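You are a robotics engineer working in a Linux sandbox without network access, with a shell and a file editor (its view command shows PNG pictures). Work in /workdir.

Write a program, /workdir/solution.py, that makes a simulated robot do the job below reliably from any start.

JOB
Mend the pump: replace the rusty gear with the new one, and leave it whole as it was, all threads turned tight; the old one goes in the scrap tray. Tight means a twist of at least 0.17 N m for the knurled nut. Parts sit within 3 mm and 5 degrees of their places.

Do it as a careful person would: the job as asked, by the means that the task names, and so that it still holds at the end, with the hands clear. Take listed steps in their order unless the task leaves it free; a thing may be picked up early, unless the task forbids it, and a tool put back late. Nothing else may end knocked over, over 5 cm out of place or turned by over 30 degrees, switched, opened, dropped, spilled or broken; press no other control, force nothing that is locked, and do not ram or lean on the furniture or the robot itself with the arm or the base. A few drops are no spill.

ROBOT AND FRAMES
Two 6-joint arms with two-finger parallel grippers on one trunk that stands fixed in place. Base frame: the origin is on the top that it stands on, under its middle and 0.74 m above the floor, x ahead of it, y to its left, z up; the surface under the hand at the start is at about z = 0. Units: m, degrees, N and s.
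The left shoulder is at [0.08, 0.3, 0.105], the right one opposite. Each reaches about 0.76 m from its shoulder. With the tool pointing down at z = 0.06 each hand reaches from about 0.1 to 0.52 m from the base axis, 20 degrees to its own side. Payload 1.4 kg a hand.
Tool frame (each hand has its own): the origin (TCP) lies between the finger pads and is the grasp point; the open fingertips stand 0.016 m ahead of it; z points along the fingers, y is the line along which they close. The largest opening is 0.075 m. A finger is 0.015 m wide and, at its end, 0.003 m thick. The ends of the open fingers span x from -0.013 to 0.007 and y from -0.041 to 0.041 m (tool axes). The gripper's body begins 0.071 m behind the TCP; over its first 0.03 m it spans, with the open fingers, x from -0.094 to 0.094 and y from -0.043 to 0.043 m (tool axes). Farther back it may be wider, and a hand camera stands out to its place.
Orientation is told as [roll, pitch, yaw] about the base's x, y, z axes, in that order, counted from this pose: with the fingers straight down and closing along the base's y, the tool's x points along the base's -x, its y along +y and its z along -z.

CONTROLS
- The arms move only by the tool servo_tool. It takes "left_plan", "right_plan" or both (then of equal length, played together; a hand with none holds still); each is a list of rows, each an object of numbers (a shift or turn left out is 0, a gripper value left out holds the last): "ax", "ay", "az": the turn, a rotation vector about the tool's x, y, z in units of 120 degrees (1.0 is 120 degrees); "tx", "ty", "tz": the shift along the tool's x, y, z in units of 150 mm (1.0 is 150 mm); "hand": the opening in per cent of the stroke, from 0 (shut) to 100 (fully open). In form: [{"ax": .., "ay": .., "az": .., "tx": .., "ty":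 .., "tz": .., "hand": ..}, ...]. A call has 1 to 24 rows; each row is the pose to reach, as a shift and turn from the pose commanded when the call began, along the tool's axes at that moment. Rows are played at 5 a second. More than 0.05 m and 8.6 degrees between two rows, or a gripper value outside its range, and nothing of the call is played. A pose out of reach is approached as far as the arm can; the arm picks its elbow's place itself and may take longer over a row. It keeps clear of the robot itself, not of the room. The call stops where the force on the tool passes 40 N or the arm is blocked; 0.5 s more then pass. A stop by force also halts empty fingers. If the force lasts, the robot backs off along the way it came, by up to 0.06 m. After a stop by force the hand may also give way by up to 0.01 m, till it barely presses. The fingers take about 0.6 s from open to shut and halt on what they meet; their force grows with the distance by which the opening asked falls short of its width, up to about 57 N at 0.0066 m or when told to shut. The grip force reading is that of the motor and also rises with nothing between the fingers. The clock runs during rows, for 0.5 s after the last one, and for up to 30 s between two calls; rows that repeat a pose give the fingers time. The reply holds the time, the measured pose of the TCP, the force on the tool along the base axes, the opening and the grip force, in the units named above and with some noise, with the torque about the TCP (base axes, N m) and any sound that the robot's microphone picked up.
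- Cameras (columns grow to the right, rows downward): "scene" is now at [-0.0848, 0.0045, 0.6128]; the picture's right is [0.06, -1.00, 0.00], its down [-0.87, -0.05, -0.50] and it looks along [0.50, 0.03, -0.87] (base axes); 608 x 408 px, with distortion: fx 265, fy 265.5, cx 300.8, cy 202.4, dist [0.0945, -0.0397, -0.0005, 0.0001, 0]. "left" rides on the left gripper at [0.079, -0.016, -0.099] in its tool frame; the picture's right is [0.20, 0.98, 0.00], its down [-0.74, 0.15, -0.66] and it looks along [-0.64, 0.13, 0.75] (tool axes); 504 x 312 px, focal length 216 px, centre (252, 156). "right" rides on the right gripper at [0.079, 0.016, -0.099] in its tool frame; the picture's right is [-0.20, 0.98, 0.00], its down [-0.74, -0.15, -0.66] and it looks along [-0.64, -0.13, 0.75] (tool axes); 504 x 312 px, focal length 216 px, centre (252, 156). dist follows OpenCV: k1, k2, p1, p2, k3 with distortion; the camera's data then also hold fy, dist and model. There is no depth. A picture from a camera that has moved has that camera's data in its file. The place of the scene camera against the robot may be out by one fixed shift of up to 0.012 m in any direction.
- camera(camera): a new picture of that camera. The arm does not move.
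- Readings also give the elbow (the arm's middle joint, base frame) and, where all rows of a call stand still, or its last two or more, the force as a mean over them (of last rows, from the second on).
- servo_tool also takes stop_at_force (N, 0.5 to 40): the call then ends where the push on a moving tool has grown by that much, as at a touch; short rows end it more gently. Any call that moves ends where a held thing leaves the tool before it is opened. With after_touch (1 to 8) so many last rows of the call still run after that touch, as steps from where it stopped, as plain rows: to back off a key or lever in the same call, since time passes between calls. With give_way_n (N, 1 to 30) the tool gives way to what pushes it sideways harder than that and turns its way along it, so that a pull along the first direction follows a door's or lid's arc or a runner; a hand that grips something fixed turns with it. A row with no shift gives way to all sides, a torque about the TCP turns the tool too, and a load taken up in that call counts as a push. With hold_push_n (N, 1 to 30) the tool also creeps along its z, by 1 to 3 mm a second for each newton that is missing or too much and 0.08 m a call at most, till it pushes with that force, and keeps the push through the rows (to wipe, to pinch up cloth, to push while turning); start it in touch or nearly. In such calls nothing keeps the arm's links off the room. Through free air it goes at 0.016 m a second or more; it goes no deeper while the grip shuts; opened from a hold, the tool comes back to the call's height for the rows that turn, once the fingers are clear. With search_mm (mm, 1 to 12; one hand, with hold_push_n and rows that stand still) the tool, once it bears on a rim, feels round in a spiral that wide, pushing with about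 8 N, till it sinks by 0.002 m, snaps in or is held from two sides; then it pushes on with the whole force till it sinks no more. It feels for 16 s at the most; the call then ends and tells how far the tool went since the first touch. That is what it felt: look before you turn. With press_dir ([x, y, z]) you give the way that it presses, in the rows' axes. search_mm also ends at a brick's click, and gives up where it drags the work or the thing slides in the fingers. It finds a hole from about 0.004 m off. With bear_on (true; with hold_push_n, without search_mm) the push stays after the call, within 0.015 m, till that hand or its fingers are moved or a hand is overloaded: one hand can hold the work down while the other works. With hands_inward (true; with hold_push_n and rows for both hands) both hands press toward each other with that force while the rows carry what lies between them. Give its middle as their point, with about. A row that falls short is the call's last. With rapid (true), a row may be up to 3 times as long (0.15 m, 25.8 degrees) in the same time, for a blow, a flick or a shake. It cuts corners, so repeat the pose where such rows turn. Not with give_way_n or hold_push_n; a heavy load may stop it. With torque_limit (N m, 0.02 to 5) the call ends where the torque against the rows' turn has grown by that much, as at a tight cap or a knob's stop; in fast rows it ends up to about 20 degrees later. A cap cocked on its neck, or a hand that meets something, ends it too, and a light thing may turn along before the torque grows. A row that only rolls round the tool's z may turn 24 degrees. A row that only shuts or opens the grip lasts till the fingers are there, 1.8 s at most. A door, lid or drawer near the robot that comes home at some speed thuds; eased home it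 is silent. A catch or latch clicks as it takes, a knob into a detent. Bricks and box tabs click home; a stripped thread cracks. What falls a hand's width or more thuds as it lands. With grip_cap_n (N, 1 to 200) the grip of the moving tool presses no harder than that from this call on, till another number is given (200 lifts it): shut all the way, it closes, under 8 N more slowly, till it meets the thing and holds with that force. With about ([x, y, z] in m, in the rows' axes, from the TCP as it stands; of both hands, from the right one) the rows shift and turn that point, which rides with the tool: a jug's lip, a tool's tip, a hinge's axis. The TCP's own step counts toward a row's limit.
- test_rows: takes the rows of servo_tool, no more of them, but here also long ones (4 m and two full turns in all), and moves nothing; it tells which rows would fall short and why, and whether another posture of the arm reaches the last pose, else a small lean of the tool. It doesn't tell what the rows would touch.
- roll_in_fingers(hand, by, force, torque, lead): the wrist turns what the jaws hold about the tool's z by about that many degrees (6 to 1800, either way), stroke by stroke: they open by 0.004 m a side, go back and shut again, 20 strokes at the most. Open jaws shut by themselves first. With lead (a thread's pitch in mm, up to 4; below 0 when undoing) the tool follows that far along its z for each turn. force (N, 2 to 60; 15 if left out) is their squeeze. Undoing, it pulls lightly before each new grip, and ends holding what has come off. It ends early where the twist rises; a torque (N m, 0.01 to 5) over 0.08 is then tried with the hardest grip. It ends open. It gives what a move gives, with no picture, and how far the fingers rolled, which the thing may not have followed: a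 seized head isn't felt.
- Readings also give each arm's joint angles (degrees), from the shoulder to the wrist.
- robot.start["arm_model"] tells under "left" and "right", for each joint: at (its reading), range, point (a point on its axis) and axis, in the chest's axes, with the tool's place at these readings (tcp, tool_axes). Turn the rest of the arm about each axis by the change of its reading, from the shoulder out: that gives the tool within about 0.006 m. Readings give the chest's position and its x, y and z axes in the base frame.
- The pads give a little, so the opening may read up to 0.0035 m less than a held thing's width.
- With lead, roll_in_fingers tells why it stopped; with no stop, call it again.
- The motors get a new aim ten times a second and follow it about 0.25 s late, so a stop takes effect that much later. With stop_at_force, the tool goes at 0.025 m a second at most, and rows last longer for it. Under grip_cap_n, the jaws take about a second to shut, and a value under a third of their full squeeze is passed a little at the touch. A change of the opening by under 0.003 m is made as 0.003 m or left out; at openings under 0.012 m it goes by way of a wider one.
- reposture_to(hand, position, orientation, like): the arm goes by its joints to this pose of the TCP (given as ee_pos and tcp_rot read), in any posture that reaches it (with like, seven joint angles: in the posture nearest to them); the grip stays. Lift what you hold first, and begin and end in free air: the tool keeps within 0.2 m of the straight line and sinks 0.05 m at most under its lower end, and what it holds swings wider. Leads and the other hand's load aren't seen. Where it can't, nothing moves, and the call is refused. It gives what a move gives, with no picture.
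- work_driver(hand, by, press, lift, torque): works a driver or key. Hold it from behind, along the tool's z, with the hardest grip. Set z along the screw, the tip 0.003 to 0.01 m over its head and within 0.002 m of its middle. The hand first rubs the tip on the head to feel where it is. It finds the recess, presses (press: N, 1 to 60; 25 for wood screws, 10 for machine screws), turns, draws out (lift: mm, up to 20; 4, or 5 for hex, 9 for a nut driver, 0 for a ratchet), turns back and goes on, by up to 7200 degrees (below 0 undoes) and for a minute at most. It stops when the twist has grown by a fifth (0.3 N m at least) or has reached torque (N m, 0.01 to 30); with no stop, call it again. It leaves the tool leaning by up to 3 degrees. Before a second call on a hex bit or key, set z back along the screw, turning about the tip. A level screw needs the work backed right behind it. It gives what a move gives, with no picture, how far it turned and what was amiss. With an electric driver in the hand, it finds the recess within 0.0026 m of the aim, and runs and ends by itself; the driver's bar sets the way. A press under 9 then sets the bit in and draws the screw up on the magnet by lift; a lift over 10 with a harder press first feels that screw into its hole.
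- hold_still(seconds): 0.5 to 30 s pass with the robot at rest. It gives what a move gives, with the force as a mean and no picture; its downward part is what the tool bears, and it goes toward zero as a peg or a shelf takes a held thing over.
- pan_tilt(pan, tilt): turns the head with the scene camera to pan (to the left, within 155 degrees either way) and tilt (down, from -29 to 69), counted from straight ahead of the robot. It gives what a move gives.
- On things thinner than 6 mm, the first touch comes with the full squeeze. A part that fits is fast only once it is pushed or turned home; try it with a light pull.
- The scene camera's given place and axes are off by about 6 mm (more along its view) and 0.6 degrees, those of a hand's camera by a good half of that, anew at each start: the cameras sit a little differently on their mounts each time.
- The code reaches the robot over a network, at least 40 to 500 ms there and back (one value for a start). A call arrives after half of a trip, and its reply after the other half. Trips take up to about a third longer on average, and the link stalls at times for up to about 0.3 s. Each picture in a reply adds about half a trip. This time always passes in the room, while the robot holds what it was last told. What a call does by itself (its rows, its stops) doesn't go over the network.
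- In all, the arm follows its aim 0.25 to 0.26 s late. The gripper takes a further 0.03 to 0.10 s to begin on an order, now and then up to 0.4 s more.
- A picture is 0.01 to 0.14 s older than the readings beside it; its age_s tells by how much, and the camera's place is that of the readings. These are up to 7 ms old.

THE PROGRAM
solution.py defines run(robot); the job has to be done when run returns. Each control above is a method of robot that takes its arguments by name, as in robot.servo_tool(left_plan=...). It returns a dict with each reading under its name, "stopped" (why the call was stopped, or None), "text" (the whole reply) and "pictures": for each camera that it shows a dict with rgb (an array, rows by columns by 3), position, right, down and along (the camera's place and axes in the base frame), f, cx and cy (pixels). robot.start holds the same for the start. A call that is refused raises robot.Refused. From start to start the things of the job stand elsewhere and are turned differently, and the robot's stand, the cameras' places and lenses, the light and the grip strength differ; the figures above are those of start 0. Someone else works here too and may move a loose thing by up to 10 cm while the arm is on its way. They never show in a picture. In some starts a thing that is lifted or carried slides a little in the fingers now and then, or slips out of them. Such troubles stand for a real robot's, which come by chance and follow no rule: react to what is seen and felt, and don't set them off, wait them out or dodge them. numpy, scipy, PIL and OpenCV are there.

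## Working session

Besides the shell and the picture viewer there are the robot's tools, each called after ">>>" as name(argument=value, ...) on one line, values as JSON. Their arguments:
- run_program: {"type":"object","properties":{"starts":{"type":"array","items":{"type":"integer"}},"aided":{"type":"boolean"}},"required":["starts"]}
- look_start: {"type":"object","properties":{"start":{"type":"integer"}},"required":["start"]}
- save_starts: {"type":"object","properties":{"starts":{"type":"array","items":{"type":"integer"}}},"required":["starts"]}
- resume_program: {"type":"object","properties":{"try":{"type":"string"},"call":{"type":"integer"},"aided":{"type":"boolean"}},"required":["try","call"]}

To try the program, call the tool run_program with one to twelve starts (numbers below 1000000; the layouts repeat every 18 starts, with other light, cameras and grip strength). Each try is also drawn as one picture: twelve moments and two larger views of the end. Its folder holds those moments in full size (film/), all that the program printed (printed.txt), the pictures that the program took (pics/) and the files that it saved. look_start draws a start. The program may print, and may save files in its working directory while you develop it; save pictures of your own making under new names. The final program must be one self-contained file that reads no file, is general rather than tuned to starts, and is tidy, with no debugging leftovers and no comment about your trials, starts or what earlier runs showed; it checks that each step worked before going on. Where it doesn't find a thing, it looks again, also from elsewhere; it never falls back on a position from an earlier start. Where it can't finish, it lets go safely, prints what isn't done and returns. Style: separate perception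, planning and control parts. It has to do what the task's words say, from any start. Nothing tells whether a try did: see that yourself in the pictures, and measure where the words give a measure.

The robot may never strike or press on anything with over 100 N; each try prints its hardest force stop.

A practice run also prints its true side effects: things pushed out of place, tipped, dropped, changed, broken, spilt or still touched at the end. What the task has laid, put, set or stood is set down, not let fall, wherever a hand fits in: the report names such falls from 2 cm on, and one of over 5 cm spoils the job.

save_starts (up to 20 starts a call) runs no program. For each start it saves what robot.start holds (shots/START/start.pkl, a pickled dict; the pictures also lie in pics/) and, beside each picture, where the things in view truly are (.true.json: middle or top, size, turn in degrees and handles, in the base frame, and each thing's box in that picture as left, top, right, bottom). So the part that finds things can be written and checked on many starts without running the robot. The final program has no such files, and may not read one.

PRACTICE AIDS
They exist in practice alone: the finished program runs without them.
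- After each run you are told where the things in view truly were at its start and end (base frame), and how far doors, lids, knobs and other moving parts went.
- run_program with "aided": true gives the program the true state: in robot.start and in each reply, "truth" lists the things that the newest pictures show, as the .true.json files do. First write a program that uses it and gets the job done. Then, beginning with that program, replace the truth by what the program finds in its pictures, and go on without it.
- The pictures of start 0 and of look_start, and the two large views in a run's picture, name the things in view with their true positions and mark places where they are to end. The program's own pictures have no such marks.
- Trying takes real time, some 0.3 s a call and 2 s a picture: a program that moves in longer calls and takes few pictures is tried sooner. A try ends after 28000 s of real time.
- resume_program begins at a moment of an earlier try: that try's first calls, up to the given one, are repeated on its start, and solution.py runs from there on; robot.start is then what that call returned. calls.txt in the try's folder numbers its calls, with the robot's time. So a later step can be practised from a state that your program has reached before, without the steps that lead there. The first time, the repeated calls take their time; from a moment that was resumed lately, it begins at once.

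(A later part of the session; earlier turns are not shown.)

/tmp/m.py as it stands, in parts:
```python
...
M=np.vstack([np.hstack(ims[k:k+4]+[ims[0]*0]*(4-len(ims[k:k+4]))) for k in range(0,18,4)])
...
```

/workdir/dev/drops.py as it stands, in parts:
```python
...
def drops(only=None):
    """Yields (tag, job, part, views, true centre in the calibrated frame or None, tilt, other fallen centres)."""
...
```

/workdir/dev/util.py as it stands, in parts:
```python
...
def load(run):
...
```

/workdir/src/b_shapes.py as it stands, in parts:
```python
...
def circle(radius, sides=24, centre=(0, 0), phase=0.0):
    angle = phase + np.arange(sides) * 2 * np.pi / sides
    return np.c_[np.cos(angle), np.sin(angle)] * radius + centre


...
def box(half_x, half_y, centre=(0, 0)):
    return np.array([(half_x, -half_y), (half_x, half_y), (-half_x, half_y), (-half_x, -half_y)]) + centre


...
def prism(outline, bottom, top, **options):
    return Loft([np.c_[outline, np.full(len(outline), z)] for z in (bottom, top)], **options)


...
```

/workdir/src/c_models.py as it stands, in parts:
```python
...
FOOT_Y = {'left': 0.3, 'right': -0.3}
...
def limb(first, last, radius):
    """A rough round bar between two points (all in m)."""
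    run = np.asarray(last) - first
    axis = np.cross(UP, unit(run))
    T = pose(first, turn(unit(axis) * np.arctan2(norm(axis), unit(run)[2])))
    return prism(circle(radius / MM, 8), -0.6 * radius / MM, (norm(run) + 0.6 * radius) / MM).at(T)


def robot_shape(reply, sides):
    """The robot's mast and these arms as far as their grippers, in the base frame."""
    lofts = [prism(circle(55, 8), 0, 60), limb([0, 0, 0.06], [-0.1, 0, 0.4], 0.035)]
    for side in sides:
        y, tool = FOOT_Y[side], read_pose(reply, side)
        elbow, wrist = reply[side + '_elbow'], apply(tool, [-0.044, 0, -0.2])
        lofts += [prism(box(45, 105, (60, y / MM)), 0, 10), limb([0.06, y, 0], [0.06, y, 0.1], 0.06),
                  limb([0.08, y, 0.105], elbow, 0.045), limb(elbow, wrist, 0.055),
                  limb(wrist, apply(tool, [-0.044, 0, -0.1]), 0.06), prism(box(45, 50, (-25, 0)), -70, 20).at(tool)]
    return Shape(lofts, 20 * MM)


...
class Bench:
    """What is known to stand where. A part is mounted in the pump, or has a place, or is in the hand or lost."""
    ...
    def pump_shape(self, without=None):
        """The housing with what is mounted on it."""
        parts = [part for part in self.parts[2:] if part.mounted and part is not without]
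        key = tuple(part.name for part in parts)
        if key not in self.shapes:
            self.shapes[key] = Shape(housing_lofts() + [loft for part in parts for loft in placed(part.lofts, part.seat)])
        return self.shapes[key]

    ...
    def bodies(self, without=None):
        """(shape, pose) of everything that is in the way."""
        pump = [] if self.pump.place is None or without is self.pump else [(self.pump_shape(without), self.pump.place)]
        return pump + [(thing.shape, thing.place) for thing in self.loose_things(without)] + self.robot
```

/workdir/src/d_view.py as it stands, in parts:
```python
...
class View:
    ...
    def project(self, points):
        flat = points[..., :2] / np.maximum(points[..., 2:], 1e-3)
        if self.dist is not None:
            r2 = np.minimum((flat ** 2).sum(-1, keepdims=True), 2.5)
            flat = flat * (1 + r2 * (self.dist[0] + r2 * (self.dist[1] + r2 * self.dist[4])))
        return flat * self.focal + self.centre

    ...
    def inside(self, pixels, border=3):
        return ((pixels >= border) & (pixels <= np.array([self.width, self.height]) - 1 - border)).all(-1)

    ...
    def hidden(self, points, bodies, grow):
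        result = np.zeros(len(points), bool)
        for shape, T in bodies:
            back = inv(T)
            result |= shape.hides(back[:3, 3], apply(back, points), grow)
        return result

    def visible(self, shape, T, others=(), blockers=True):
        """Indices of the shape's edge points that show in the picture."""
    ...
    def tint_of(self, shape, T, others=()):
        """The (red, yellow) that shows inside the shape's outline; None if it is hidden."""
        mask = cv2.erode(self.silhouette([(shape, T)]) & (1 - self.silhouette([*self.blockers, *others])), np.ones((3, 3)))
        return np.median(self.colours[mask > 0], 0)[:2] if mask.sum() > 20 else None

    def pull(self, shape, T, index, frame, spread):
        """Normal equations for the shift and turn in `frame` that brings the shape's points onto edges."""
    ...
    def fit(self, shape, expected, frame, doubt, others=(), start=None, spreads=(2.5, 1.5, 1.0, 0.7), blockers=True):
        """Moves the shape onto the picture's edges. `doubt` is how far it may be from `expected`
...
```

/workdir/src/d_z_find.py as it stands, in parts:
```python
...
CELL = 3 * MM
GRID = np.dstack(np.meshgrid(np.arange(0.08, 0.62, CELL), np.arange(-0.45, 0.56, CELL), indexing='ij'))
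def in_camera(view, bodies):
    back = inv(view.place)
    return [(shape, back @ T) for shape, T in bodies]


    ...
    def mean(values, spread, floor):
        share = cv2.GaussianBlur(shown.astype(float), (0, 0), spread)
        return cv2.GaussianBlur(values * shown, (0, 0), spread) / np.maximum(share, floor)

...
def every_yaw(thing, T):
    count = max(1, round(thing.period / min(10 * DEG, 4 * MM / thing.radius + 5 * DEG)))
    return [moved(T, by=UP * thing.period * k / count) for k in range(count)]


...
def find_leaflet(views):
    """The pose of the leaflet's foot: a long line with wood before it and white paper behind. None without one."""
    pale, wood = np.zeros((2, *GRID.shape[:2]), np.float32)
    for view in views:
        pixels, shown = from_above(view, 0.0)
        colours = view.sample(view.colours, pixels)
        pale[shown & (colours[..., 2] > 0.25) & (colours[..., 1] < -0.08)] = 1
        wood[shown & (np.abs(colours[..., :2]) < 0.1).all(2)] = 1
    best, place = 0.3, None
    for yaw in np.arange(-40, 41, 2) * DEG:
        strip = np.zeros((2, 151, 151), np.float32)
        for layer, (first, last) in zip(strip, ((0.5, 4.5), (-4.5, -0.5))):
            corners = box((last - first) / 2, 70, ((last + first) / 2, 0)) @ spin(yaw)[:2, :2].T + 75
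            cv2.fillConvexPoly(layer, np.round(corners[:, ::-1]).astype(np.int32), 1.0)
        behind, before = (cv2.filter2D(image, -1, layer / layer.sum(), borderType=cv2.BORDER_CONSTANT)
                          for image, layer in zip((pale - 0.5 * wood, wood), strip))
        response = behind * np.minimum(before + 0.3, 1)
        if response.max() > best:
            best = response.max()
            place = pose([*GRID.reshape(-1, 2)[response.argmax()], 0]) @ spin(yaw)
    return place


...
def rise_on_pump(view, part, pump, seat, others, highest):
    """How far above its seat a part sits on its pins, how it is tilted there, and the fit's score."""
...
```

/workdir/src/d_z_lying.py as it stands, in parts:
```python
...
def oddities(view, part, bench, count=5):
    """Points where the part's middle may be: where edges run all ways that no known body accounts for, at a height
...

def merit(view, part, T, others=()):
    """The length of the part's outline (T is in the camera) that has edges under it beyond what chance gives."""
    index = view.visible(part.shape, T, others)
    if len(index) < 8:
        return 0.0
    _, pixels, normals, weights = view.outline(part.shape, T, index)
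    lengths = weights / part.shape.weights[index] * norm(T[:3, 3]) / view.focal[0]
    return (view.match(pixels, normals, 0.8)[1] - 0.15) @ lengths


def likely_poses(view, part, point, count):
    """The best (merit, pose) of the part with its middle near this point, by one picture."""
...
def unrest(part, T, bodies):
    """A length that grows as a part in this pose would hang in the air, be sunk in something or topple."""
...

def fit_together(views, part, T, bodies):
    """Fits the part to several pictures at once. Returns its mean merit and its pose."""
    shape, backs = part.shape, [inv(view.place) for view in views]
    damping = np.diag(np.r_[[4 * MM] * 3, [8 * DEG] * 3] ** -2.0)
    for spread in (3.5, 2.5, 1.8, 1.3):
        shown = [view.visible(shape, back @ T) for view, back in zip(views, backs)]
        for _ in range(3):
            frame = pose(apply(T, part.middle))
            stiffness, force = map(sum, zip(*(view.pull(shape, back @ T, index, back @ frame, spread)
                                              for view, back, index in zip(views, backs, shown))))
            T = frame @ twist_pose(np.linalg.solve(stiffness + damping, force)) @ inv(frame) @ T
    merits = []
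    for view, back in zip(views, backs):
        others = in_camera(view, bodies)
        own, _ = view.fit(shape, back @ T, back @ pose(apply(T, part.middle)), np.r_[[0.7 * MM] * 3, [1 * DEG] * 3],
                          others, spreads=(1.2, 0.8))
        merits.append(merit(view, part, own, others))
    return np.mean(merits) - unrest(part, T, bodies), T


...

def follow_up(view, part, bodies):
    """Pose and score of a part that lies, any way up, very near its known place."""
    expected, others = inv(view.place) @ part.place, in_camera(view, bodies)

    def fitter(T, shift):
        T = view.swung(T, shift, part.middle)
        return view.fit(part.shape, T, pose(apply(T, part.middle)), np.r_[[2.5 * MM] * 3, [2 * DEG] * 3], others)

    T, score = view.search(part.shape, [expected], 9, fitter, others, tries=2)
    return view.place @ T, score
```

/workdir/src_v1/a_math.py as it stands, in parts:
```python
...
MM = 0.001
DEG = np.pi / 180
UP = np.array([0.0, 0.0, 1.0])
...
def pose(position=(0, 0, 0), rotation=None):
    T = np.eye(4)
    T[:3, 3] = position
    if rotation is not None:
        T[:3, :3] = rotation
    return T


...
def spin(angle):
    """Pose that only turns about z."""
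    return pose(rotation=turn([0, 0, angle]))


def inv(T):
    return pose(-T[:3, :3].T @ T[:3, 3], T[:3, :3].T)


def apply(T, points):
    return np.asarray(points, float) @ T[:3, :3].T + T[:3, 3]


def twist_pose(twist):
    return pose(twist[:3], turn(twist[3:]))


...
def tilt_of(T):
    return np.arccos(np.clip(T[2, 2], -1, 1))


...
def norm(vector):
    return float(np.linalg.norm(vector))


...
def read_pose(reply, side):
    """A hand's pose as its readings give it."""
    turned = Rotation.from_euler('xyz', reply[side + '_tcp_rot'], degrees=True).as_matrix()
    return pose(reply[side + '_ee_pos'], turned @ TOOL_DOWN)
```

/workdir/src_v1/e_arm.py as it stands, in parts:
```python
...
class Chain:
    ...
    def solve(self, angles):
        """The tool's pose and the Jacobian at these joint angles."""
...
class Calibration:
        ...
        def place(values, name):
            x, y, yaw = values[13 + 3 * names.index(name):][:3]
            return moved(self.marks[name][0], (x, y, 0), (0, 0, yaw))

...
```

```bash
cd /workdir && python3 - <<'E'
s=open('src/d_z_lying.py').read()
s=s.replace('''def merit(view, part, T, others=()):''','''def merit(view, part, T, others=(), chance=0.15):''').replace("[1] - 0.15) @ lengths","[1] - chance) @ lengths")
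a=s.index('def fit_together'); b=s.index('def follow_up')
s=s[:a]+'''def fit_together(views, part, T):
    """Fits the part to several pictures at once."""
    shape, backs = part.shape, [inv(view.place) for view in views]
    damping = np.diag(np.r_[[4 * MM] * 3, [8 * DEG] * 3] ** -2.0)
    for spread in (3.5, 2.5, 1.8, 1.3):
        shown = [view.visible(shape, back @ T) for view, back in zip(views, backs)]
        for _ in range(3):
            frame = pose(apply(T, part.middle))
            stiffness, force = map(sum, zip(*(view.pull(shape, back @ T, index, back @ frame, spread)
                                              for view, back, index in zip(views, backs, shown))))
            T = frame @ twist_pose(np.linalg.solve(stiffness + damping, force)) @ inv(frame) @ T
    return T


def joint_merit(views, part, T, bodies, chance=0.15):
    merits = []
    for view in views:
        seen, others = inv(view.place) @ T, in_camera(view, bodies)
        seen, _ = view.fit(part.shape, seen, seen @ pose(part.middle), np.r_[[0.7 * MM] * 3, [1 * DEG] * 3], others,
                           spreads=(1.2, 0.8))
        merits.append(merit(view, part, seen, others, chance))
    return np.mean(merits) - unrest(part, T, bodies)


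def identify(views, part, point, bodies):
    """Merit and pose of the part near this point, by pictures from several sides."""
    poses = [fit_together(views, part, T) for view in views[-2:] for _, T in likely_poses(view, part, point, 7)]
    if not poses:
        return 0.0, pose(point)
    poses.sort(key=lambda T: -joint_merit(views, part, T, bodies))
    if part.two_faced:
        T = poses[0] if poses[0][2, 2] > 0 else poses[0] @ part.turned_over
    else:
        rivals = [fit_together(views, part, T @ spin(yaw) @ part.turned_over) for T in poses[:2] for yaw in (0, np.pi)]
        T = max(poses[:2] + rivals, key=lambda T: joint_merit(views, part, T, bodies, 0.35))
    return joint_merit(views, part, T, bodies), T


'''+s[b:]
open('src/d_z_lying.py','w').write(s)
s=open('src/d_z_find.py').read()
s=s.replace("place = pose([*GRID.reshape(-1, 2)[response.argmax()], 0]) @ spin(yaw)","place = pose([*GRID.reshape(-1, 2)[response.argmax()], 0]) @ spin(yaw) @ pose([-CELL, 0, 0])")
open('src/d_z_find.py','w').write(s)
s=open('src/c_models.py').read()
s=s.replace('''def robot_shape(reply, sides):
    """The robot's mast and these arms as far as their grippers, in the base frame."""
    lofts = [prism(circle(55, 8), 0, 60), limb([0, 0, 0.06], [-0.1, 0, 0.4], 0.035)]
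    for side in sides:
        y, tool = FOOT_Y[side], read_pose(reply, side)
        elbow, wrist = reply[side + '_elbow'], apply(tool, [-0.044, 0, -0.2])
        lofts += [prism(box(45, 105, (60, y / MM)), 0, 10), limb([0.06, y, 0], [0.06, y, 0.1], 0.06),
                  limb([0.08, y, 0.105], elbow, 0.045), limb(elbow, wrist, 0.055),
''','''def robot_shape(reply, sides):
    """The robot's mast, its arms' feet, and these arms as far as their grippers, in the base frame."""
    lofts = [prism(circle(55, 8), 0, 60), limb([0, 0, 0.06], [-0.1, 0, 0.4], 0.035)]
    for y in FOOT_Y.values():
        lofts += [prism(box(45, 105, (60, y / MM)), 0, 10), limb([0.06, y, 0], [0.06, y, 0.1], 0.06)]
    for side in sides:
        tool, elbow = read_pose(reply, side), reply[side + '_elbow']
        wrist = apply(tool, [-0.044, 0, -0.2])
        lofts += [limb([0.08, FOOT_Y[side], 0.105], elbow, 0.045), limb(elbow, wrist, 0.055),
''')
open('src/c_models.py','w').write(s)
E
cat > dev/t_fall.py <<'E'
exec(open('/workdir/dev/drops.py').read())
import time, json
def fresh(job, start):
    B = job.bench; N = Bench(); M = job.mechanic
    for a, b in zip(N.parts + [N.pump, N.tray, N.rest, N.leaflet], B.parts + [B.pump, B.tray, B.rest, B.leaflet]):
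        a.place = b.place
        if isinstance(a, Part): a.mounted = b.mounted; a.seat = b.seat
    N.robot = [(robot_shape(M.idle.reply, ['right']), np.eye(4))]; N.pump.place = M.pump_mean
    d = {t['name']: t for t in json.load(open(f'/workdir/shots/{start}/pics/000_scene.true.json'))['things'] if 'centre' in t}
    tl = d['leaflet']; y = (tl['yaw'] + 90) * DEG; foot = np.array(tl['centre'][:2]) - .0965 * np.array([np.cos(y), np.sin(y)])
    back = M.pump_mean @ inv(pose(d['pump cover']['centre'][:2] + [0]))
    N.leaflet.place = back @ pose([*foot, 0]) @ spin(y) @ pose([.003, 0, 0])
    N.tray.place = M.pump_mean @ inv(M.hand.calibration.marks['pump'][0]) @ B.tray.place
    return N
def shows(B, v, p):
    c = apply(inv(v.place), p[None]); return v.inside(v.project(c), 12)[0] and c[0, 2] > 0.03 and not v.hidden(c, v.blockers + in_camera(v, B.bodies()), -3 * MM)[0]
def tints(views, part, T):
    c = [v.tint_of(part.shape, inv(v.place) @ T) for v in views]; c = [x for x in c if x is not None]
    return np.round(np.median(c, 0), 2) if c else None
if sys.argv[0].endswith('t_fall.py'):
  for tag, job, part, views, centre, tilt, others in drops(sys.argv[1:]):
    if centre is None: continue
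    B = fresh(job, int(tag.split(':')[0][4:])); part = [p for p in B.parts if p.name == part.name][0]; t0 = time.time()
    line = f'{tag:19s} t{tilt:3d} '; false = []
    for v in views[:4]:
        c = []
        for p in oddities(v, part, B):
            kind = 'T' if norm(p - centre) < 0.02 + part.radius * .3 else 'o' if any(norm(p - o) < 0.035 for o in others) else 'F'
            c.append((kind, p, v))
        line += '[' + ''.join(k for k, _, _ in c) + '] '
        false += [x for x in c if x[0] == 'F' and norm(x[1] - centre) > 0.045]
    good = [v for v in views if shows(B, v, centre)][-3:]
    m, T = identify(good, part, centre + np.array([4, -4, 4]) * MM, B.bodies())
    line += f'=> {len(good)} m{m / MM:.0f} u{unrest(part, T, B.bodies()) / MM:.0f} t{tilt_of(T) / DEG:.0f} e{norm(apply(T, part.middle) - centre) / MM:.0f} c{tints(good, part, T)}'
    for k, q, v in false[::max(1, len(false) // 3)][:3]:
        good = [w for w in views if shows(B, w, q) and w is not v][-2:] + [v]
        m, T = identify(good, part, q, B.bodies()); line += f' | F{len(good)} m{m / MM:.0f} at{np.round(apply(inv(B.pump.place) @ T, part.middle) / MM).astype(int)}'
        if m > 0.03: line += f' c{tints(good, part, T)}'
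    print(line, f'{time.time() - t0:.0f}s', flush=True)
E
dev/build.sh dev/m.py; (python3 dev/t_fall.py nut cover plate > /tmp/o1 2>&1 &  python3 dev/t_fall.py gear sprocket > /tmp/o2 2>&1; wait); sort -t: -k2 /tmp/o1 /tmp/o2
```

```text
027s32:cover        t  0 [TFF] [TFF] [TFF] [TFF] => 3 m225 u0 t4 e1 c[-0.44 -0.51] | F3 m186 at[ 1  1 59] c[-0.44 -0.51] | F3 m187 at[ 0  0 58] c[-0.45 -0.51] | F3 m240 at[ 1  0 61] c[-0.44 -0.51] 14s
027s18:cover        t  0 [TFF] [TFF] [TFF] [TFF] => 3 m244 u0 t3 e1 c[-0.42 -0.49] | F3 m263 at[ 1  1 61] c[-0.42 -0.49] | F3 m125 at[46 37 29] c[-0.03 -0.05] | F3 m257 at[ 1  0 61] c[-0.42 -0.49] 14s
027s26:cover        t  0 [TFF] [TFF] [TFF] [TFF] => 3 m258 u0 t3 e1 c[-0.43 -0.49] | F3 m174 at[ 2  1 48] c[-0.42 -0.49] | F3 m238 at[-1  2 59] c[-0.44 -0.5 ] | F3 m280 at[ 0  1 61] c[-0.43 -0.49] 14s
027s22:cover        t  0 [TFF] [TFF] [TFF] [TFF] => 3 m263 u0 t4 e2 c[-0.42 -0.48] | F3 m264 at[ 0  0 60] c[-0.42 -0.48] | F3 m235 at[-1  0 58] c[-0.44 -0.5 ] | F3 m277 at[ 0  0 60] c[-0.42 -0.48] 13s
027s33:cover        t  0 [TFFo] [ToFFo] [TFFo] [TFFo] => 3 m417 u0 t2 e2 c[-0.44 -0.5 ] | F3 m171 at[ 0  1 36] c[-0.19 -0.24] | F3 m50 at[-6  1 63] c[-0.18 -0.22] | F3 m55 at[ 1  3 34] c[-0.19 -0.25] 14s
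027s29:cover        t  0 [ToFF] [ToFF] [oFF] [ToFF] => 3 m385 u0 t2 e3 c[-0.43 -0.5 ] | F3 m95 at[40  3 42] c[-0.14 -0.16] | F3 m124 at[40  4 43] c[-0.02 -0.05] | F3 m97 at[41  3 40] c[-0.14 -0.16] 13s
027s27:cover        t 19 [FFo] [FFFo] [FFo] [FoFFo] => 3 m344 u0 t18 e3 c[-0.43 -0.5 ] | F3 m65 at[-1 -3 49] c[0.05 0.47] | F3 m79 at[45 31 33] c[-0.02 -0.04] | F3 m344 at[ 76 179  17] c[-0.43 -0.5 ] 14s
027s34:cover        t 19 [ToFF] [ToFF] [oFF] [ToFF] => 3 m384 u3 t20 e1 c[-0.37 -0.47] | F3 m33 at[ 29 -11  20] c[-0.18 -0.17] | F3 m56 at[39 -5 27] c[-0.14 -0.15] | F3 m42 at[28  5 35] c[-0.18 -0.17] 13s
027s32:first nut    t  0 [TTFFFFF] [oFFFFFF] [oFoTT] [oToTF] => 3 m102 u0 t1 e1 c[-0.18 -0.19] | F3 m11 at[-36 -27  36] | F3 m-14 at[ 0 73 67] | F2 m18 at[-38  21  10] 5s
027s35:first nut    t  0 [oTFFFFF] [oFFFFFFFFFFF] [ooTTF] [oTTFFFF] => 3 m104 u0 t0 e1 c[-0.17 -0.24] | F3 m23 at[-19 -21  57] | F3 m11 at[-38  19  32] | F3 m9 at[-33  26  53] 5s
027s18:first nut    t 84 [FTTFF] [TTFFFFF] [ooFFF] [oFTFFFFFF] => 3 m48 u0 t85 e3 c[-0.17 -0.18] | F1 m23 at[160  30   7] | F3 m30 at[-23   9  62] | F3 m-10 at[-16  63  78] 5s
027s33:first nut    t 90 [FFFFFFTTTT] [oTFFFFFFF] [ooTFFFFF] [FFTTTTFFF] => 3 m50 u0 t88 e1 c[-0.18 -0.26] | F3 m20 at[-16   4  58] | F3 m35 at[-17 -11  60] c[-0.35 -0.44] | F3 m9 at[ 7 14 83] 5s
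027s29:first nut    t 90 [oToooF] [oooFFFFF] [oFFoFFFoo] [oTooooo] => 3 m56 u2 t90 e4 c[-0.16 -0.19] | F3 m18 at[-1 13 85] | F3 m12 at[-7 20 76] | F3 m16 at[-7  9 55] 5s
027s34:first nut    t 90 [ooFFFFF] [ooFFFoFFF] [ToFFFFFF] [TooFFF] => 3 m79 u0 t91 e2 c[-0.16 -0.15] | F3 m13 at[-46  10  55] | F3 m15 at[ 3 32 71] | F3 m23 at[-9 29 59] 5s
027s26:first nut    t 90 [ooFFF] [FTTFFFF] [ooFFF] [ooTFFF] => 3 m56 u0 t91 e4 c[-0.15 -0.17] | F3 m26 at[174 -18   6] | F2 m11 at[-33  18  10] | F1 m10 at[172 -24   8] 4s
027s27:first nut    t160 [TooTF] [TTTFFFFFFFF] [ooFFF] [TToFFFFFFF] => 3 m87 u0 t162 e1 c[-0.19 -0.26] | F1 m-13 at[-294  197    5] | F3 m14 at[-30  23  25] | F1 m33 at[195 -26  30] c[-0.17 -0.23] 4s
025s10:first nut    t180 [TFFFFFFFFFF] [FFFFFFFF] => 1 m93 u1 t176 e5 c[-0.13 -0.14] | F2 m11 at[226 175  26] | F2 m14 at[-37   0  24] | F1 m48 at[ -17 -253   13] c[ 0.86 -0.04] 3s
027s22:first nut    t180 [TTFFFFFF] [oFooT] [TTFFF] [oTFFFFFF] => 3 m64 u0 t179 e5 c[-0.18 -0.18] | F1 m40 at[205  10   8] c[-0.17 -0.21] | F2 m-4 at[-203   94   11] | F1 m40 at[212 -74   9] c[-0.17 -0.21] 3s
027s29:new gear     t  0 [ToFFoFF] [ToFFFFFF] [TFFoFFFoo] [ToooooF] => 3 m159 u0 t1 e4 c[-0.16 -0.16] | F3 m12 at[-44   4  51] | F3 m7 at[-10   7  62] | F3 m18 at[ 6 -1 53] 15s
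027s34:new gear     t 90 [ToFFFF] [ToFFFFFFF] [oFFFFFFF] [TFFoFo] => 3 m126 u0 t87 e2 c[-0.17 -0.19] | F3 m14 at[  12 -303   12] | F3 m12 at[-30   1  36] | F3 m31 at[-7 24 56] c[-0.19 -0.26] 14s
027s33:new gear     t127 [TFFFFo] [TFFFFFFFFF] [TToFFFF] [FFFFFFFFF] => 3 m107 u0 t127 e4 c[-0.12 -0.14] | F3 m79 at[ 1 14 42] c[-0.19 -0.23] | F2 m-8 at[-25 -11  18] | F3 m10 at[-3 18 63] 14s
027s34:rusty gear   t 84 [TFFFFFF] [TFFFFFFFF] [TFFFFFFF] [FTFFFFF] => 3 m81 u30 t84 e2 c[ 0.17 -0.05] | F3 m19 at[   2 -351   35] | F3 m21 at[-33  18  48] | F1 m29 at[ 166 -107   11] 12s
027s33:rusty gear   t 90 [FFFFFFFF] [FFFFFFFFF] [FFFTFFF] [FFFFFFFFF] => 3 m137 u0 t87 e4 c[ 0.17 -0.03] | F3 m13 at[ 0  4 58] | F3 m1 at[-9  9 66] | F3 m10 at[-5 21 71] 15s
027s29:rusty gear   t101 [FFFFTFFF] [FFTFFFFF] [FFFFTFTFF] [FFTFTFFFF] => 3 m76 u15 t99 e2 c[ 0.18 -0.03] | F3 m-24 at[  21 -299    4] | F3 m35 at[-30   4  50] c[-0.33 -0.42] | F3 m15 at[ 5 15 68] 13s
027s18:second nut   t  0 [ooFFFFFFFT] [oFoFFFF] [oFToFTF] [oFToFT] => 3 m98 u1 t1 e2 c[-0.18 -0.16] | F1 m21 at[169 -53   7] | F3 m-1 at[ 39 -28  34] | F3 m21 at[-26   8  53] 5s
027s27:second nut   t  0 [oooFT] [ooTFFFFFFF] [oTTFFFFFFFF] [ooooT] => 3 m87 u0 t2 e1 c[-0.19 -0.23] | F3 m11 at[-36   0  28] | F3 m7 at[-37 -11  53] | F2 m27 at[49 14 12] 5s
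027s22:second nut   t 33 [TTToFF] [TTFoFFFF] [ooFFF] [TToFF] => 3 m82 u0 t33 e2 c[-0.19 -0.23] | F3 m18 at[22 -2 79] | F3 m24 at[-35  22  29] | F1 m16 at[208   5   8] 4s
027s26:second nut   t158 [ToooF] [TooFFFF] [TooFF] [TooFoF] => 3 m99 u0 t159 e1 c[-0.18 -0.24] | F3 m12 at[-39 -22  10] | F3 m20 at[-40  -3  45] | F1 m4 at[ 168 -109    8] 5s
027s32:second nut   t180 [oFFFFFFF] [TToFF] [oFooo] [ooooF] => 3 m70 u0 t179 e2 c[-0.17 -0.21] | F3 m21 at[-39 -23  31] | F3 m20 at[  8 -51  51] | F3 m18 at[-18 -53  69] 5s
025s6:sprocket      t153 [TTFFF] [TFFFFFFFFF] => 2 m4 u9 t58 e12 c[-0.19 -0.26] | F1 m91 at[134  81  12] c[-0.16 -0.2 ] | F1 m38 at[  60 -220   15] c[ 0.07 -0.05] | F2 m-9 at[-33   3  25] 3s
027s27:sprocket     t  0 [FTTTF] [FFFFTFFFFFFFFF] [TTFFFFFF] [TTFFFFFFFFF] => 3 m79 u0 t1 e1 c[-0.19 -0.29] | F3 m13 at[-29  31  48] | F3 m-11 at[-24 -10  28] | F3 m11 at[33 20 79] 5s
027s20:sprocket     t  0 [FTTTT] [FFFFFFFFFFFF] [TTFFF] [TTFFFFFF] => 3 m93 u0 t1 e1 c[-0.18 -0.28] | F3 m11 at[-19  33  49] | F3 m6 at[-26 -15  44] | F1 m11 at[ 200 -148    9] 5s
027s26:sprocket     t  0 [TFFFFFFF] [FFFFFFFFFF] [TTFFF] [TTFFF] => 3 m92 u0 t1 e1 c[-0.19 -0.27] | F3 m21 at[-20  45  43] | F3 m-17 at[-23 -17  34] | F3 m19 at[-18  49  42] 5s
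027s29:sprocket     t  0 [TFToFFFF] [ooFFFFFF] [oTTFFoo] [oToTo] => 3 m87 u0 t1 e1 c[-0.19 -0.27] | F3 m3 at[-20  44  41] | F3 m16 at[-4 13 57] | F3 m-2 at[-34  20  62] 6s
027s18:sprocket     t  0 [TTFFFFF] [FFFFFFF] [TTFFF] [TFFFFFFF] => 3 m71 u0 t1 e2 c[-0.19 -0.29] | F3 m-9 at[-18  32  44] | F3 m31 at[ -36 -257   21] c[ 0.84 -0.01] | F3 m6 at[  13 -220   20] 5s
027s34:sprocket     t 13 [ooTooF] [ooFFToF] [oToFFFFF] [ooTooF] => 3 m83 u0 t13 e1 c[-0.2 -0.3] | F3 m4 at[ 1  4 85] | F3 m10 at[-31   5  56] | F3 m-0 at[15 40 88] 6s
027s21:sprocket     t 18 [FFTFFTTT] [TFFFFFTFFFF] [TFTFF] [FTFFTFFFFF] => 3 m56 u0 t17 e1 c[-0.19 -0.27] | F1 m10 at[194 -68   9] | F3 m54 at[53 42 28] c[-0.1  -0.14] | F1 m57 at[193 -66   8] c[-0.2  -0.26] 4s
027s22:sprocket     t 24 [FTFFFFF] [TFTFFFFF] [FFFTFF] [TFFFFFFF] => 3 m71 u0 t23 e2 c[-0.19 -0.28] | F3 m8 at[-111 -237   10] | F3 m24 at[-28  -1  43] | F2 m34 at[-180   66   20] c[-0.1  -0.14] 5s
025s16:sprocket     t 49 [TFTFF] [TFFFFFFFFFF] => 2 m59 u0 t50 e1 c[-0.19 -0.31] | F1 m22 at[166 -99  10] | F2 m52 at[ 61 -44  12] c[-0.12 -0.13] | F1 m-9 at[ 18 -57  13] 4s
027s32:sprocket     t 90 [TFFFFFFF] [TFFFFFF] [TFFFFF] [TTFFF] => 3 m48 u0 t90 e3 c[-0.13 -0.24] | F3 m1 at[-28   1  28] | F2 m-24 at[-292 -178   17] | F3 m36 at[ 98 175   3] c[0.01 0.02] 5s
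027s35:sprocket     t180 [TTFFFFFFF] [TFFFFFFFFFFF] [TTFFFFFF] [TFFFFFF] => 3 m66 u0 t1 e1 c[-0.19 -0.29] | F3 m-1 at[-18  44  44] | F3 m4 at[-17  46  32] | F1 m37 at[31 -1 21] c[-0.34 -0.41] 5s
027s33:sprocket     t180 [oToTFF] [oFFoFFFF] [ooTToF] [TTFFoo] => 3 m104 u0 t1 e2 c[-0.18 -0.28] | F3 m14 at[-20   5  56] | F3 m-19 at[-25  19  78] | F3 m13 at[-20  44  37] 6s
027s34:wear plate   t 10 [ToFF] [ToFF] [ToFF] [ToFF] => 3 m240 u0 t11 e3 c[0.06 0.5 ] | F3 m94 at[ 3  2 25] c[-0.19 -0.24] | F3 m75 at[ 2  3 29] c[-0.19 -0.23] | F3 m82 at[ 3  4 29] c[-0.19 -0.25] 7s
027s29:wear plate   t166 [ToFF] [ToFF] [ToFF] [ToFF] => 3 m258 u20 t14 e3 c[0.05 0.49] | F3 m57 at[ 47 -12  58] c[-0.03 -0.06] | F3 m47 at[ 62 -10  39] c[-0.   -0.02] | F3 m60 at[ 62 -14  45] c[-0.02 -0.06] 8s
027s33:wear plate   t180 [TFFo] [TFFFo] [TFFo] [FFFFo] => 3 m318 u0 t0 e3 c[0.06 0.48] | F3 m90 at[-2  0 51] c[-0.19 -0.23] | F3 m104 at[-2  0 51] c[-0.19 -0.23] | F3 m37 at[ 67 -21  41] c[-0.02 -0.04] 8s
```

```bash
cd /workdir && grep -h -E "push|pull|rise sprocket" runs/025_start{2,8,9,11,14,15}/log.txt runs/023_start{1,3,4}/log.txt | cut -c1-190 | head -80; grep -h stroke runs/025_start12/log.txt | awk '{print $3,$4}' | sed -n '28,40p;130,150p' | tr '\n' ';'; grep -h "down" runs/025_start2/log.txt | tail -4 | cut -c1-150
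```

```text
394    push 8.0 [ 0.22  0.03  0.94 -0.08 -0.26  0.02] [ 2.5 -4.1 10.6] 
395    push 15.0 [ 0.07  0.14  0.63 -0.46 -0.88  0.07] [ 3.  -3.8 13.5] 
396    push 22.0 [-0.1   0.35  0.01 -0.77 -1.41  0.05] [ 0.3 -2.6 15.8] 
397    push 29.0 [-0.51  0.46 -0.89 -0.98 -1.71  0.09] [ 0.4 -2.1 20.6] heard: snap
399    pull [-0.55  0.43  1.04  0.25  0.39  0.19] [-4.9  4.4 -5.7] 
403    rise sprocket -0.45 0.36 0.46 T:(340,165,74 y-90 t0)
418    push 8.0 [-0.29  0.18  0.98 -0.13 -0.61 -0.19] [ 3.3 -1.6  9.1] 
419    push 15.0 [ 0.04  0.65  0.67 -0.23 -0.95  0.14] [ 1.4 -1.5 12.3] 
420    push 22.0 [-0.33  0.5  -0.47 -0.65 -1.24 -0.08] [-0.2 -3.3 17. ] heard: snap
422    pull [-1.06  0.81  1.26  0.19  0.46  0.02] [-5.9  6.1 -8.3] 
426    rise sprocket -0.65 0.45 0.48 T:(340,165,74 y-90 t0)
411    push 8.0 [ 0.42  0.43  0.08 -0.04 -0.38 -0.03] [ 3.9 -5.3  8.3] 
412    push 15.0 [-0.1   0.25 -0.38 -0.58 -0.9  -0.05] [ 4.5 -3.  11.1] 
413    push 22.0 [-0.25  0.67 -1.19 -0.98 -1.32  0.04] [ 3.2 -4.4 14.2] 
414    push 29.0 [-0.14  0.59 -1.75 -1.16 -1.51 -0.  ] [ 0.8 -3.4 16.1] 
415    push 36.0 [-0.7   0.91 -3.07 -1.9  -2.19 -0.02] [-2.7  1.3 15.7] heard: snap
417    pull [-0.98  0.88  0.7   0.16  0.35  0.07] [-3.7  5.6 -9.2] 
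421    rise sprocket -0.59 0.55 0.43 T:(339,65,74 y-90 t0)
412    push 8.0 [ 0.37  0.99  1.37  0.32 -0.48 -0.15] [ 3.4 -2.4  8.7] 
413    push 15.0 [-0.07  1.07  1.08 -0.09 -0.95 -0.09] [ 2.3 -4.1 13.6] 
414    push 22.0 [-0.73  0.93 -0.49 -0.57 -1.5   0.3 ] [-2.2 -0.5 14.5] heard: snap
416    pull [-0.86  0.35  1.41  0.03  0.27 -0.09] [-6.3  3.8 -5.5] 
420    rise sprocket -0.76 0.33 0.46 T:(340,165,74 y-90 t0)
396    push 8.0 [ 0.28  0.34  1.53  0.24 -0.01  0.3 ] [ 3.3 -3.1  9.2] 
397    push 15.0 [-0.05 -0.02  1.28 -0.42 -0.66  0.18] [ 2.1 -2.8 12. ] 
398    push 22.0 [-0.24 -0.    1.16 -0.8  -1.26  0.19] [ 1.8 -2.2 17.2] 
399    push 29.0 [-0.37 -0.13  0.16 -1.3  -1.88  0.08] [ 1.  -4.1 19.5] heard: snap
401    pull [-1.17  0.73  1.36 -0.07  0.14 -0.03] [-5.3  3.9 -6. ] 
405    rise sprocket -0.9 0.22 0.51 T:(340,165,74 y-90 t0)
427    push 8.0 [ 0.1  -0.2  -0.01 -0.03 -0.05  0.01] [ 2.5 -5.4  9.4] 
428    push 15.0 [-0.04  0.11 -0.42 -0.46 -0.61 -0.02] [ 2.8 -4.1 11.9] 
429    push 22.0 [-0.43  0.35 -1.11 -0.92 -1.1   0.03] [ 1.2 -2.4 14. ] 
430    push 29.0 [-0.3   0.68 -1.61 -1.32 -1.72  0.05] [-0.4 -1.6 16.8] 
431    push 36.0 [-0.56  0.89 -2.55 -1.52 -1.92  0.03] [-0.5 -2.  21.2] heard: snap
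433    pull [-0.89  1.28  0.2   0.39  0.52  0.21] [-4.8  6.8 -6.4] 
437    rise sprocket -1.01 0.38 0.45 T:(340,116,74 y-90 t0)
402    push 8.0 [-0.51  0.33  1.24  0.08 -0.21  0.03] [ 3.7 -2.4 10. ] 
403    push 15.0 [-0.14  0.56  0.98 -0.34 -0.88 -0.01] [ 2.2 -3.1 13.3] 
404    push 22.0 [-0.18  0.62  0.7  -0.65 -1.42 -0.01] [ 2.1 -4.1 16.7] 
405    push 29.0 [-0.17  0.63  0.2  -0.96 -1.93 -0.01] [-1.7 -2.  18.7] 
406    push 36.0 [-0.19  0.63 -0.98 -1.24 -2.51 -0.02] [-0.6 -2.4 23.3] heard: snap
408    pull [-0.91  0.76  0.79  0.14  0.07 -0.09] [-4.7  3.9 -6.4] 
412    rise sprocket -0.27 0.28 0.42 T:(340,165,74 y-90 t0)
386    push 8.0 [-0.06  0.03  0.65  0.07 -0.36 -0.23] [ 3.8 -1.5  9. ] 
387    push 15.0 [-0.22  0.34  0.21 -0.17 -0.85 -0.01] [ 3.3 -4.2 13.4] 
388    push 22.0 [-0.2   0.39 -0.4  -0.48 -1.35 -0.1 ] [ 1.5 -3.3 17.5] 
389    push 29.0 [-0.35  0.08 -1.44 -0.97 -1.88 -0.11] [-0.3 -2.6 18.8] heard: snap
391    pull [-0.19  0.76  0.86  0.25  0.36 -0.01] [-5.4  4.1 -5.3] 
395    rise sprocket -0.34 0.24 0.48 T:(340,165,74 y-90 t0)
387    push 8.0 [ 0.25  0.28  1.08 -0.47 -0.66 -0.02] [-1.8 -0.1  6.8] 
388    push 15.0 [ 0.44  0.4   0.68 -0.42 -0.8   0.07] [ 1.4 -1.5 12.8] 
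389    push 22.0 [ 0.44  0.55  0.06 -0.52 -1.64 -0.19] [ 1.3 -2.3 19.9] 
390    push 29.0 [ 0.1   0.51 -1.16 -0.86 -1.86 -0.25] [-1.1 -2.1 22.3] heard: snap
392    pull [-0.46  0.83  1.05  0.06  0.46  0.23] [-4.2  4.2 -7.2] 
396    rise sprocket -0.24 0.22 0.45 T:(290,165,74 y-90 t0)
63.17 0.62;-26.83 0.62;63.17 0.94;-16.83 0.94;63.17 1.22;-16.83 1.22;63.17 1.49;-16.83 1.49;63.17 1.77;-16.83 1.77;63.17 2.05;-16.83 2.05;63.17 2.33;-6.86 1.94;63.14 4.7;-6.86 1.7;63.14 4.45;-6.86 1.45;63.14 4.21;-6.86 1.21;63.14 3.97;-6.86 0.97;63.14 3.72;-16.86 0.72;63.14 3.45;-16.86 0.45;63.14 3.17;-16.86 0.17;63.14 2.89;-16.86 -0.11;63.14 2.61;-16.86 -0.39;63.14 2.34;-16.86 -0.66;327    down 67.5 [-0.37  0.06  5.48 -0.11  0.08 -0.02] [-1.9  0.1  1.5] 
328    down 65.5 [-0.09  0.47  5.57  0.06 -0.04  0.06] [0.4 2.2 2.2] 
392    down 80.0 [-0.46 -0.25  5.04 -0.12  0.   -0.13] [-0.1 -0.5  1.7] 
393    down 73.0 [ 0.1   0.64  1.53  0.22 -0.11  0.23] [ 1.4 -2.2  4.3] 
```

```bash
cd /workdir && cat > /tmp/r.py <<'E'
exec(open('/workdir/dev/t_fall.py').read())
for tag, job, part, views, centre, tilt, others in drops(sys.argv[1:]):
    B = fresh(job, int(tag.split(':')[0][4:])); part = [p for p in B.parts if p.name == part.name][0]; M=job.mechanic
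    on = centre is not None and norm(apply(M.pump_mean@part.seat, part.middle)[:2]-centre[:2])<0.005 and tilt<8
    line=f'{tag:20s} {"ON " if on else "off"}'
    for v in views[1:4]:
        shape=B.pump_shape()
        T, score = v.fit(shape, inv(v.place) @ M.pump_mean, v.tool, np.r_[[1.5 * MM] * 3, [0.4 * DEG] * 3]); P=v.place@T
        best=max((rise_on_pump(v, part, P, S, [(B.pump_shape(part), P)], part.mouth-part.seat[2,3]+2*MM)+(S,) for S in (every_yaw(part, part.seat) if part.is_round else [part.seat])), key=lambda r:r[2])
        c=v.tint_of(part.shape, T@pose(UP*best[0])@best[3])
        line+=f' | p{score:.2f} r{best[0]/MM:4.1f} s{best[2]:.2f} {None if c is None else np.round(c,2)}'
    print(line,flush=True)
E
python3 /tmp/r.py | sort -t: -k2; grep -h " rise " runs/025_*/log.txt runs/023_*/log.txt | awk '{n=$3" "$4; if ($4+0!=0 || $4=="0.0"||$4=="-0.0") {n=$3; s=$6} else s=$7; a[n]=a[n]" "s} END{for(k in a) print k, a[k]}'
```

```text
027s22:cover         ON  | p0.50 r 0.6 s0.66 [-0.45 -0.5 ] | p0.55 r 0.5 s0.59 [-0.38 -0.46] | p0.55 r 0.1 s0.63 [-0.42 -0.48]
027s26:cover         ON  | p0.53 r 0.3 s0.70 [-0.44 -0.5 ] | p0.53 r-1.1 s0.64 [-0.38 -0.46] | p0.57 r 0.8 s0.61 [-0.41 -0.49]
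027s18:cover         ON  | p0.55 r 1.1 s0.65 [-0.44 -0.5 ] | p0.52 r-1.1 s0.61 [-0.38 -0.46] | p0.55 r 0.5 s0.59 [-0.39 -0.47]
027s32:cover         ON  | p0.55 r 1.6 s0.55 [-0.45 -0.52] | p0.48 r-0.7 s0.57 [-0.39 -0.48] | p0.54 r 0.7 s0.58 [-0.42 -0.49]
027s35:cover         off | p0.56 r-3.7 s0.19 [0.05 0.48] | p0.56 r-1.2 s0.21 [0.03 0.42] | p0.59 r-1.9 s0.25 [0.05 0.45]
027s27:cover         off | p0.57 r-3.8 s0.24 [0.05 0.52] | p0.61 r-2.0 s0.25 [0.04 0.45] | p0.60 r-2.4 s0.26 [0.05 0.48]
027s34:cover         off | p0.61 r 1.2 s0.17 [-0.18 -0.17] | p0.61 r-3.5 s0.30 [-0.19 -0.25] | p0.63 r-2.2 s0.28 [-0.19 -0.22]
027s20:cover         off | p0.64 r 4.7 s0.14 [0.05 0.49] | p0.65 r-1.4 s0.19 [0.03 0.44] | p0.67 r-1.9 s0.27 [0.05 0.45]
027s29:cover         off | p0.64 r11.2 s0.15 [-0.16 -0.16] | p0.67 r-3.6 s0.29 [-0.19 -0.24] | p0.66 r-2.0 s0.32 [-0.18 -0.22]
027s33:cover         off | p0.65 r 6.9 s0.15 [-0.18 -0.19] | p0.67 r-2.6 s0.28 [-0.19 -0.25] | p0.66 r-2.4 s0.24 [-0.19 -0.22]
027s27:first nut     off | p0.54 r 8.0 s0.11 [-0.21 -0.24] | p0.56 r 2.4 s0.09 [-0.38 -0.46] | p0.59 r16.1 s0.11 [-0.01 -0.03]
027s35:first nut     off | p0.56 r 8.3 s0.09 [-0.18 -0.21] | p0.58 r 8.0 s0.05 [-0.39 -0.47] | p0.60 r 5.6 s0.05 [-0.04 -0.08]
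027s22:first nut     off | p0.57 r 7.5 s0.12 [-0.18 -0.2 ] | p0.60 r10.6 s0.07 [-0.39 -0.47] | p0.62 r14.4 s0.09 [-0.03 -0.06]
027s32:first nut     off | p0.60 r 2.7 s0.09 [-0.24 -0.29] | p0.57 r 7.2 s0.13 [-0.4  -0.49] | p0.60 r12.0 s0.08 [-0.03 -0.07]
027s20:first nut     off | p0.62 r 4.4 s0.10 [-0.2  -0.24] | p0.60 r 9.7 s0.10 [-0.39 -0.48] | p0.65 r14.1 s0.07 [-0.03 -0.07]
027s33:first nut     off | p0.65 r 1.5 s0.08 [-0.16 -0.17] | p0.67 r 0.5 s0.12 [-0.19 -0.24] | p0.66 r 4.8 s0.07 [-0.03 -0.08]
027s18:first nut     off | p0.66 r 3.7 s0.11 [-0.2  -0.24] | p0.61 r 8.1 s0.11 [-0.39 -0.47] | p0.64 r14.6 s0.09 [-0.02 -0.06]
027s26:first nut     off | p0.66 r 5.0 s0.10 [-0.21 -0.24] | p0.62 r 8.6 s0.10 [-0.39 -0.47] | p0.64 r14.9 s0.11 [-0.03 -0.07]
025s10:first nut     off | p0.66 r10.4 s0.10 [0.01 0.02]
027s29:first nut     off | p0.68 r 3.1 s0.10 [-0.15 -0.17] | p0.68 r 8.5 s0.20 [-0.19 -0.25] | p0.68 r14.5 s0.08 [-0.03 -0.07]
027s34:first nut     off | p0.69 r 2.1 s0.08 [-0.16 -0.18] | p0.67 r 6.4 s0.18 [-0.19 -0.25] | p0.67 r13.2 s0.08 [-0.03 -0.08]
027s33:new gear      off | p0.67 r18.9 s0.10 [-0.38 -0.46] | p0.68 r-0.0 s0.13 [-0.25 -0.34] | p0.68 r19.6 s0.13 [-0.36 -0.44]
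027s29:new gear      off | p0.68 r 7.7 s0.12 [ 0.17 -0.04] | p0.68 r11.4 s0.18 [ 0.11 -0.1 ] | p0.68 r16.8 s0.17 [ 0.17 -0.04]
027s34:new gear      off | p0.68 r10.7 s0.18 [ 0.17 -0.05] | p0.67 r12.6 s0.18 [ 0.13 -0.09] | p0.67 r 2.9 s0.13 [ 0.17 -0.06]
027s29:rusty gear    off | p0.67 r14.8 s0.14 [ 0.18 -0.03] | p0.67 r 4.8 s0.14 [ 0.08 -0.1 ] | p0.68 r14.0 s0.13 [ 0.18 -0.04]
027s33:rusty gear    off | p0.67 r19.8 s0.10 [-0.38 -0.45] | p0.69 r-1.2 s0.13 [-0.25 -0.32] | p0.68 r 1.8 s0.12 [-0.36 -0.45]
027s34:rusty gear    off | p0.68 r11.8 s0.19 [ 0.16 -0.06] | p0.67 r12.4 s0.18 [ 0.13 -0.09] | p0.67 r 0.7 s0.14 [ 0.16 -0.06]
027s18:second nut    ON  | p0.64 r 6.8 s0.54 [-0.2  -0.19] | p0.60 r 7.4 s0.69 [-0.19 -0.26] | p0.60 r 6.6 s0.72 [-0.19 -0.22]
027s27:second nut    off | p0.53 r 6.1 s0.10 [-0.01 -0.03] | p0.56 r 9.3 s0.06 [-0.03 -0.07] | p0.58 r10.0 s0.10 [-0.36 -0.43]
027s35:second nut    off | p0.56 r 8.7 s0.12 [-0.14 -0.16] | p0.57 r10.1 s0.06 [-0.03 -0.08] | p0.61 r13.5 s0.08 [-0.41 -0.49]
027s32:second nut    off | p0.58 r 7.8 s0.09 [-0.2  -0.22] | p0.57 r10.2 s0.05 [-0.01 -0.04] | p0.60 r 4.6 s0.11 [-0.42 -0.49]
027s22:second nut    off | p0.59 r 7.0 s0.14 [-0.15 -0.16] | p0.61 r 9.8 s0.06 [-0.03 -0.06] | p0.64 r14.6 s0.08 [-0.41 -0.47]
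027s20:second nut    off | p0.62 r 5.7 s0.14 [-0.19 -0.2 ] | p0.60 r-1.2 s0.09 [-0.06 -0.11] | p0.64 r-0.2 s0.08 [-0.41 -0.48]
027s26:second nut    off | p0.64 r 4.0 s0.14 [-0.19 -0.2 ] | p0.61 r 4.6 s0.07 [-0.02 -0.06] | p0.65 r-1.2 s0.08 [-0.41 -0.48]
025s6:sprocket       off | p0.60 r-0.6 s0.13 [-0.43 -0.49]
027s35:sprocket      off | p0.56 r 0.0 s0.19 [-0.44 -0.5 ] | p0.58 r-0.2 s0.14 [-0.36 -0.45] | p0.60 r 0.1 s0.18 [-0.41 -0.47]
027s27:sprocket      off | p0.56 r-0.5 s0.20 [-0.44 -0.49] | p0.58 r-0.2 s0.14 [-0.36 -0.44] | p0.59 r-0.1 s0.19 [-0.41 -0.47]
027s22:sprocket      off | p0.57 r 0.0 s0.19 [-0.44 -0.49] | p0.61 r 0.3 s0.13 [-0.37 -0.44] | p0.63 r-0.4 s0.16 [-0.41 -0.47]
027s21:sprocket      off | p0.57 r 6.2 s0.20 [-0.19 -0.27] | p0.59 r 8.6 s0.28 [-0.19 -0.29] | p0.60 r 1.7 s0.24 [-0.19 -0.28]
025s16:sprocket      off | p0.58 r 0.5 s0.17 [-0.28 -0.37]
027s32:sprocket      off | p0.59 r-0.6 s0.18 [-0.42 -0.49] | p0.57 r-0.4 s0.12 [-0.38 -0.46] | p0.61 r 3.7 s0.15 [-0.39 -0.46]
027s20:sprocket      off | p0.61 r-0.0 s0.20 [-0.43 -0.49] | p0.60 r-0.9 s0.13 [-0.37 -0.46] | p0.64 r-0.2 s0.16 [-0.39 -0.47]
027s26:sprocket      off | p0.65 r-0.6 s0.17 [-0.44 -0.49] | p0.61 r 0.3 s0.13 [-0.37 -0.45] | p0.65 r-0.1 s0.18 [-0.4  -0.47]
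027s33:sprocket      off | p0.66 r 0.6 s0.17 [-0.19 -0.18] | p0.67 r-0.7 s0.13 [-0.2  -0.28] | p0.67 r 9.5 s0.13 [-0.18 -0.2 ]
027s18:sprocket      off | p0.66 r-0.5 s0.18 [-0.44 -0.49] | p0.61 r-0.5 s0.12 [-0.37 -0.46] | p0.66 r 0.7 s0.17 [-0.4  -0.47]
027s34:sprocket      off | p0.67 r12.3 s0.13 [-0.15 -0.14] | p0.67 r-1.4 s0.17 [-0.18 -0.23] | p0.67 r11.1 s0.12 [-0.18 -0.22]
027s29:sprocket      off | p0.68 r 0.3 s0.14 [-0.18 -0.17] | p0.67 r 8.4 s0.18 [-0.07 -0.18] | p0.68 r 1.8 s0.13 [-0.19 -0.22]
027s34:wear plate    off | p0.63 r 2.3 s0.30 [-0.19 -0.18] | p0.62 r-3.2 s0.32 [-0.19 -0.25] | p0.64 r-3.5 s0.30 [-0.19 -0.23]
027s33:wear plate    off | p0.65 r 3.4 s0.31 [-0.19 -0.2 ] | p0.68 r-2.5 s0.32 [-0.19 -0.25] | p0.67 r-3.4 s0.32 [-0.19 -0.23]
027s29:wear plate    off | p0.67 r 2.4 s0.29 [-0.18 -0.17] | p0.67 r-3.5 s0.32 [-0.19 -0.25] | p0.67 r-3.0 s0.28 [-0.19 -0.22]
sprocket  0.46 0.51 0.45 0.46 0.48 0.43 0.42 0.48 0.45
first nut  0.52 0.61 0.53 0.69 0.53 0.58 0.56 0.57 0.49 0.52 0.55
new gear  0.54 0.53 0.55 0.54 0.57 0.53 0.55 0.58 0.49 0.57 0.57
second nut  0.58 0.61 0.49 0.52 0.5 0.61 0.57 0.62 0.54 0.67
wear plate  0.72 0.71 0.76 0.73 0.73 0.7 0.71 0.71 0.71 0.71 0.71
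cover  0.53 0.5 0.61 0.55 0.57 0.56 0.54 0.56 0.57 0.59 0.54
```

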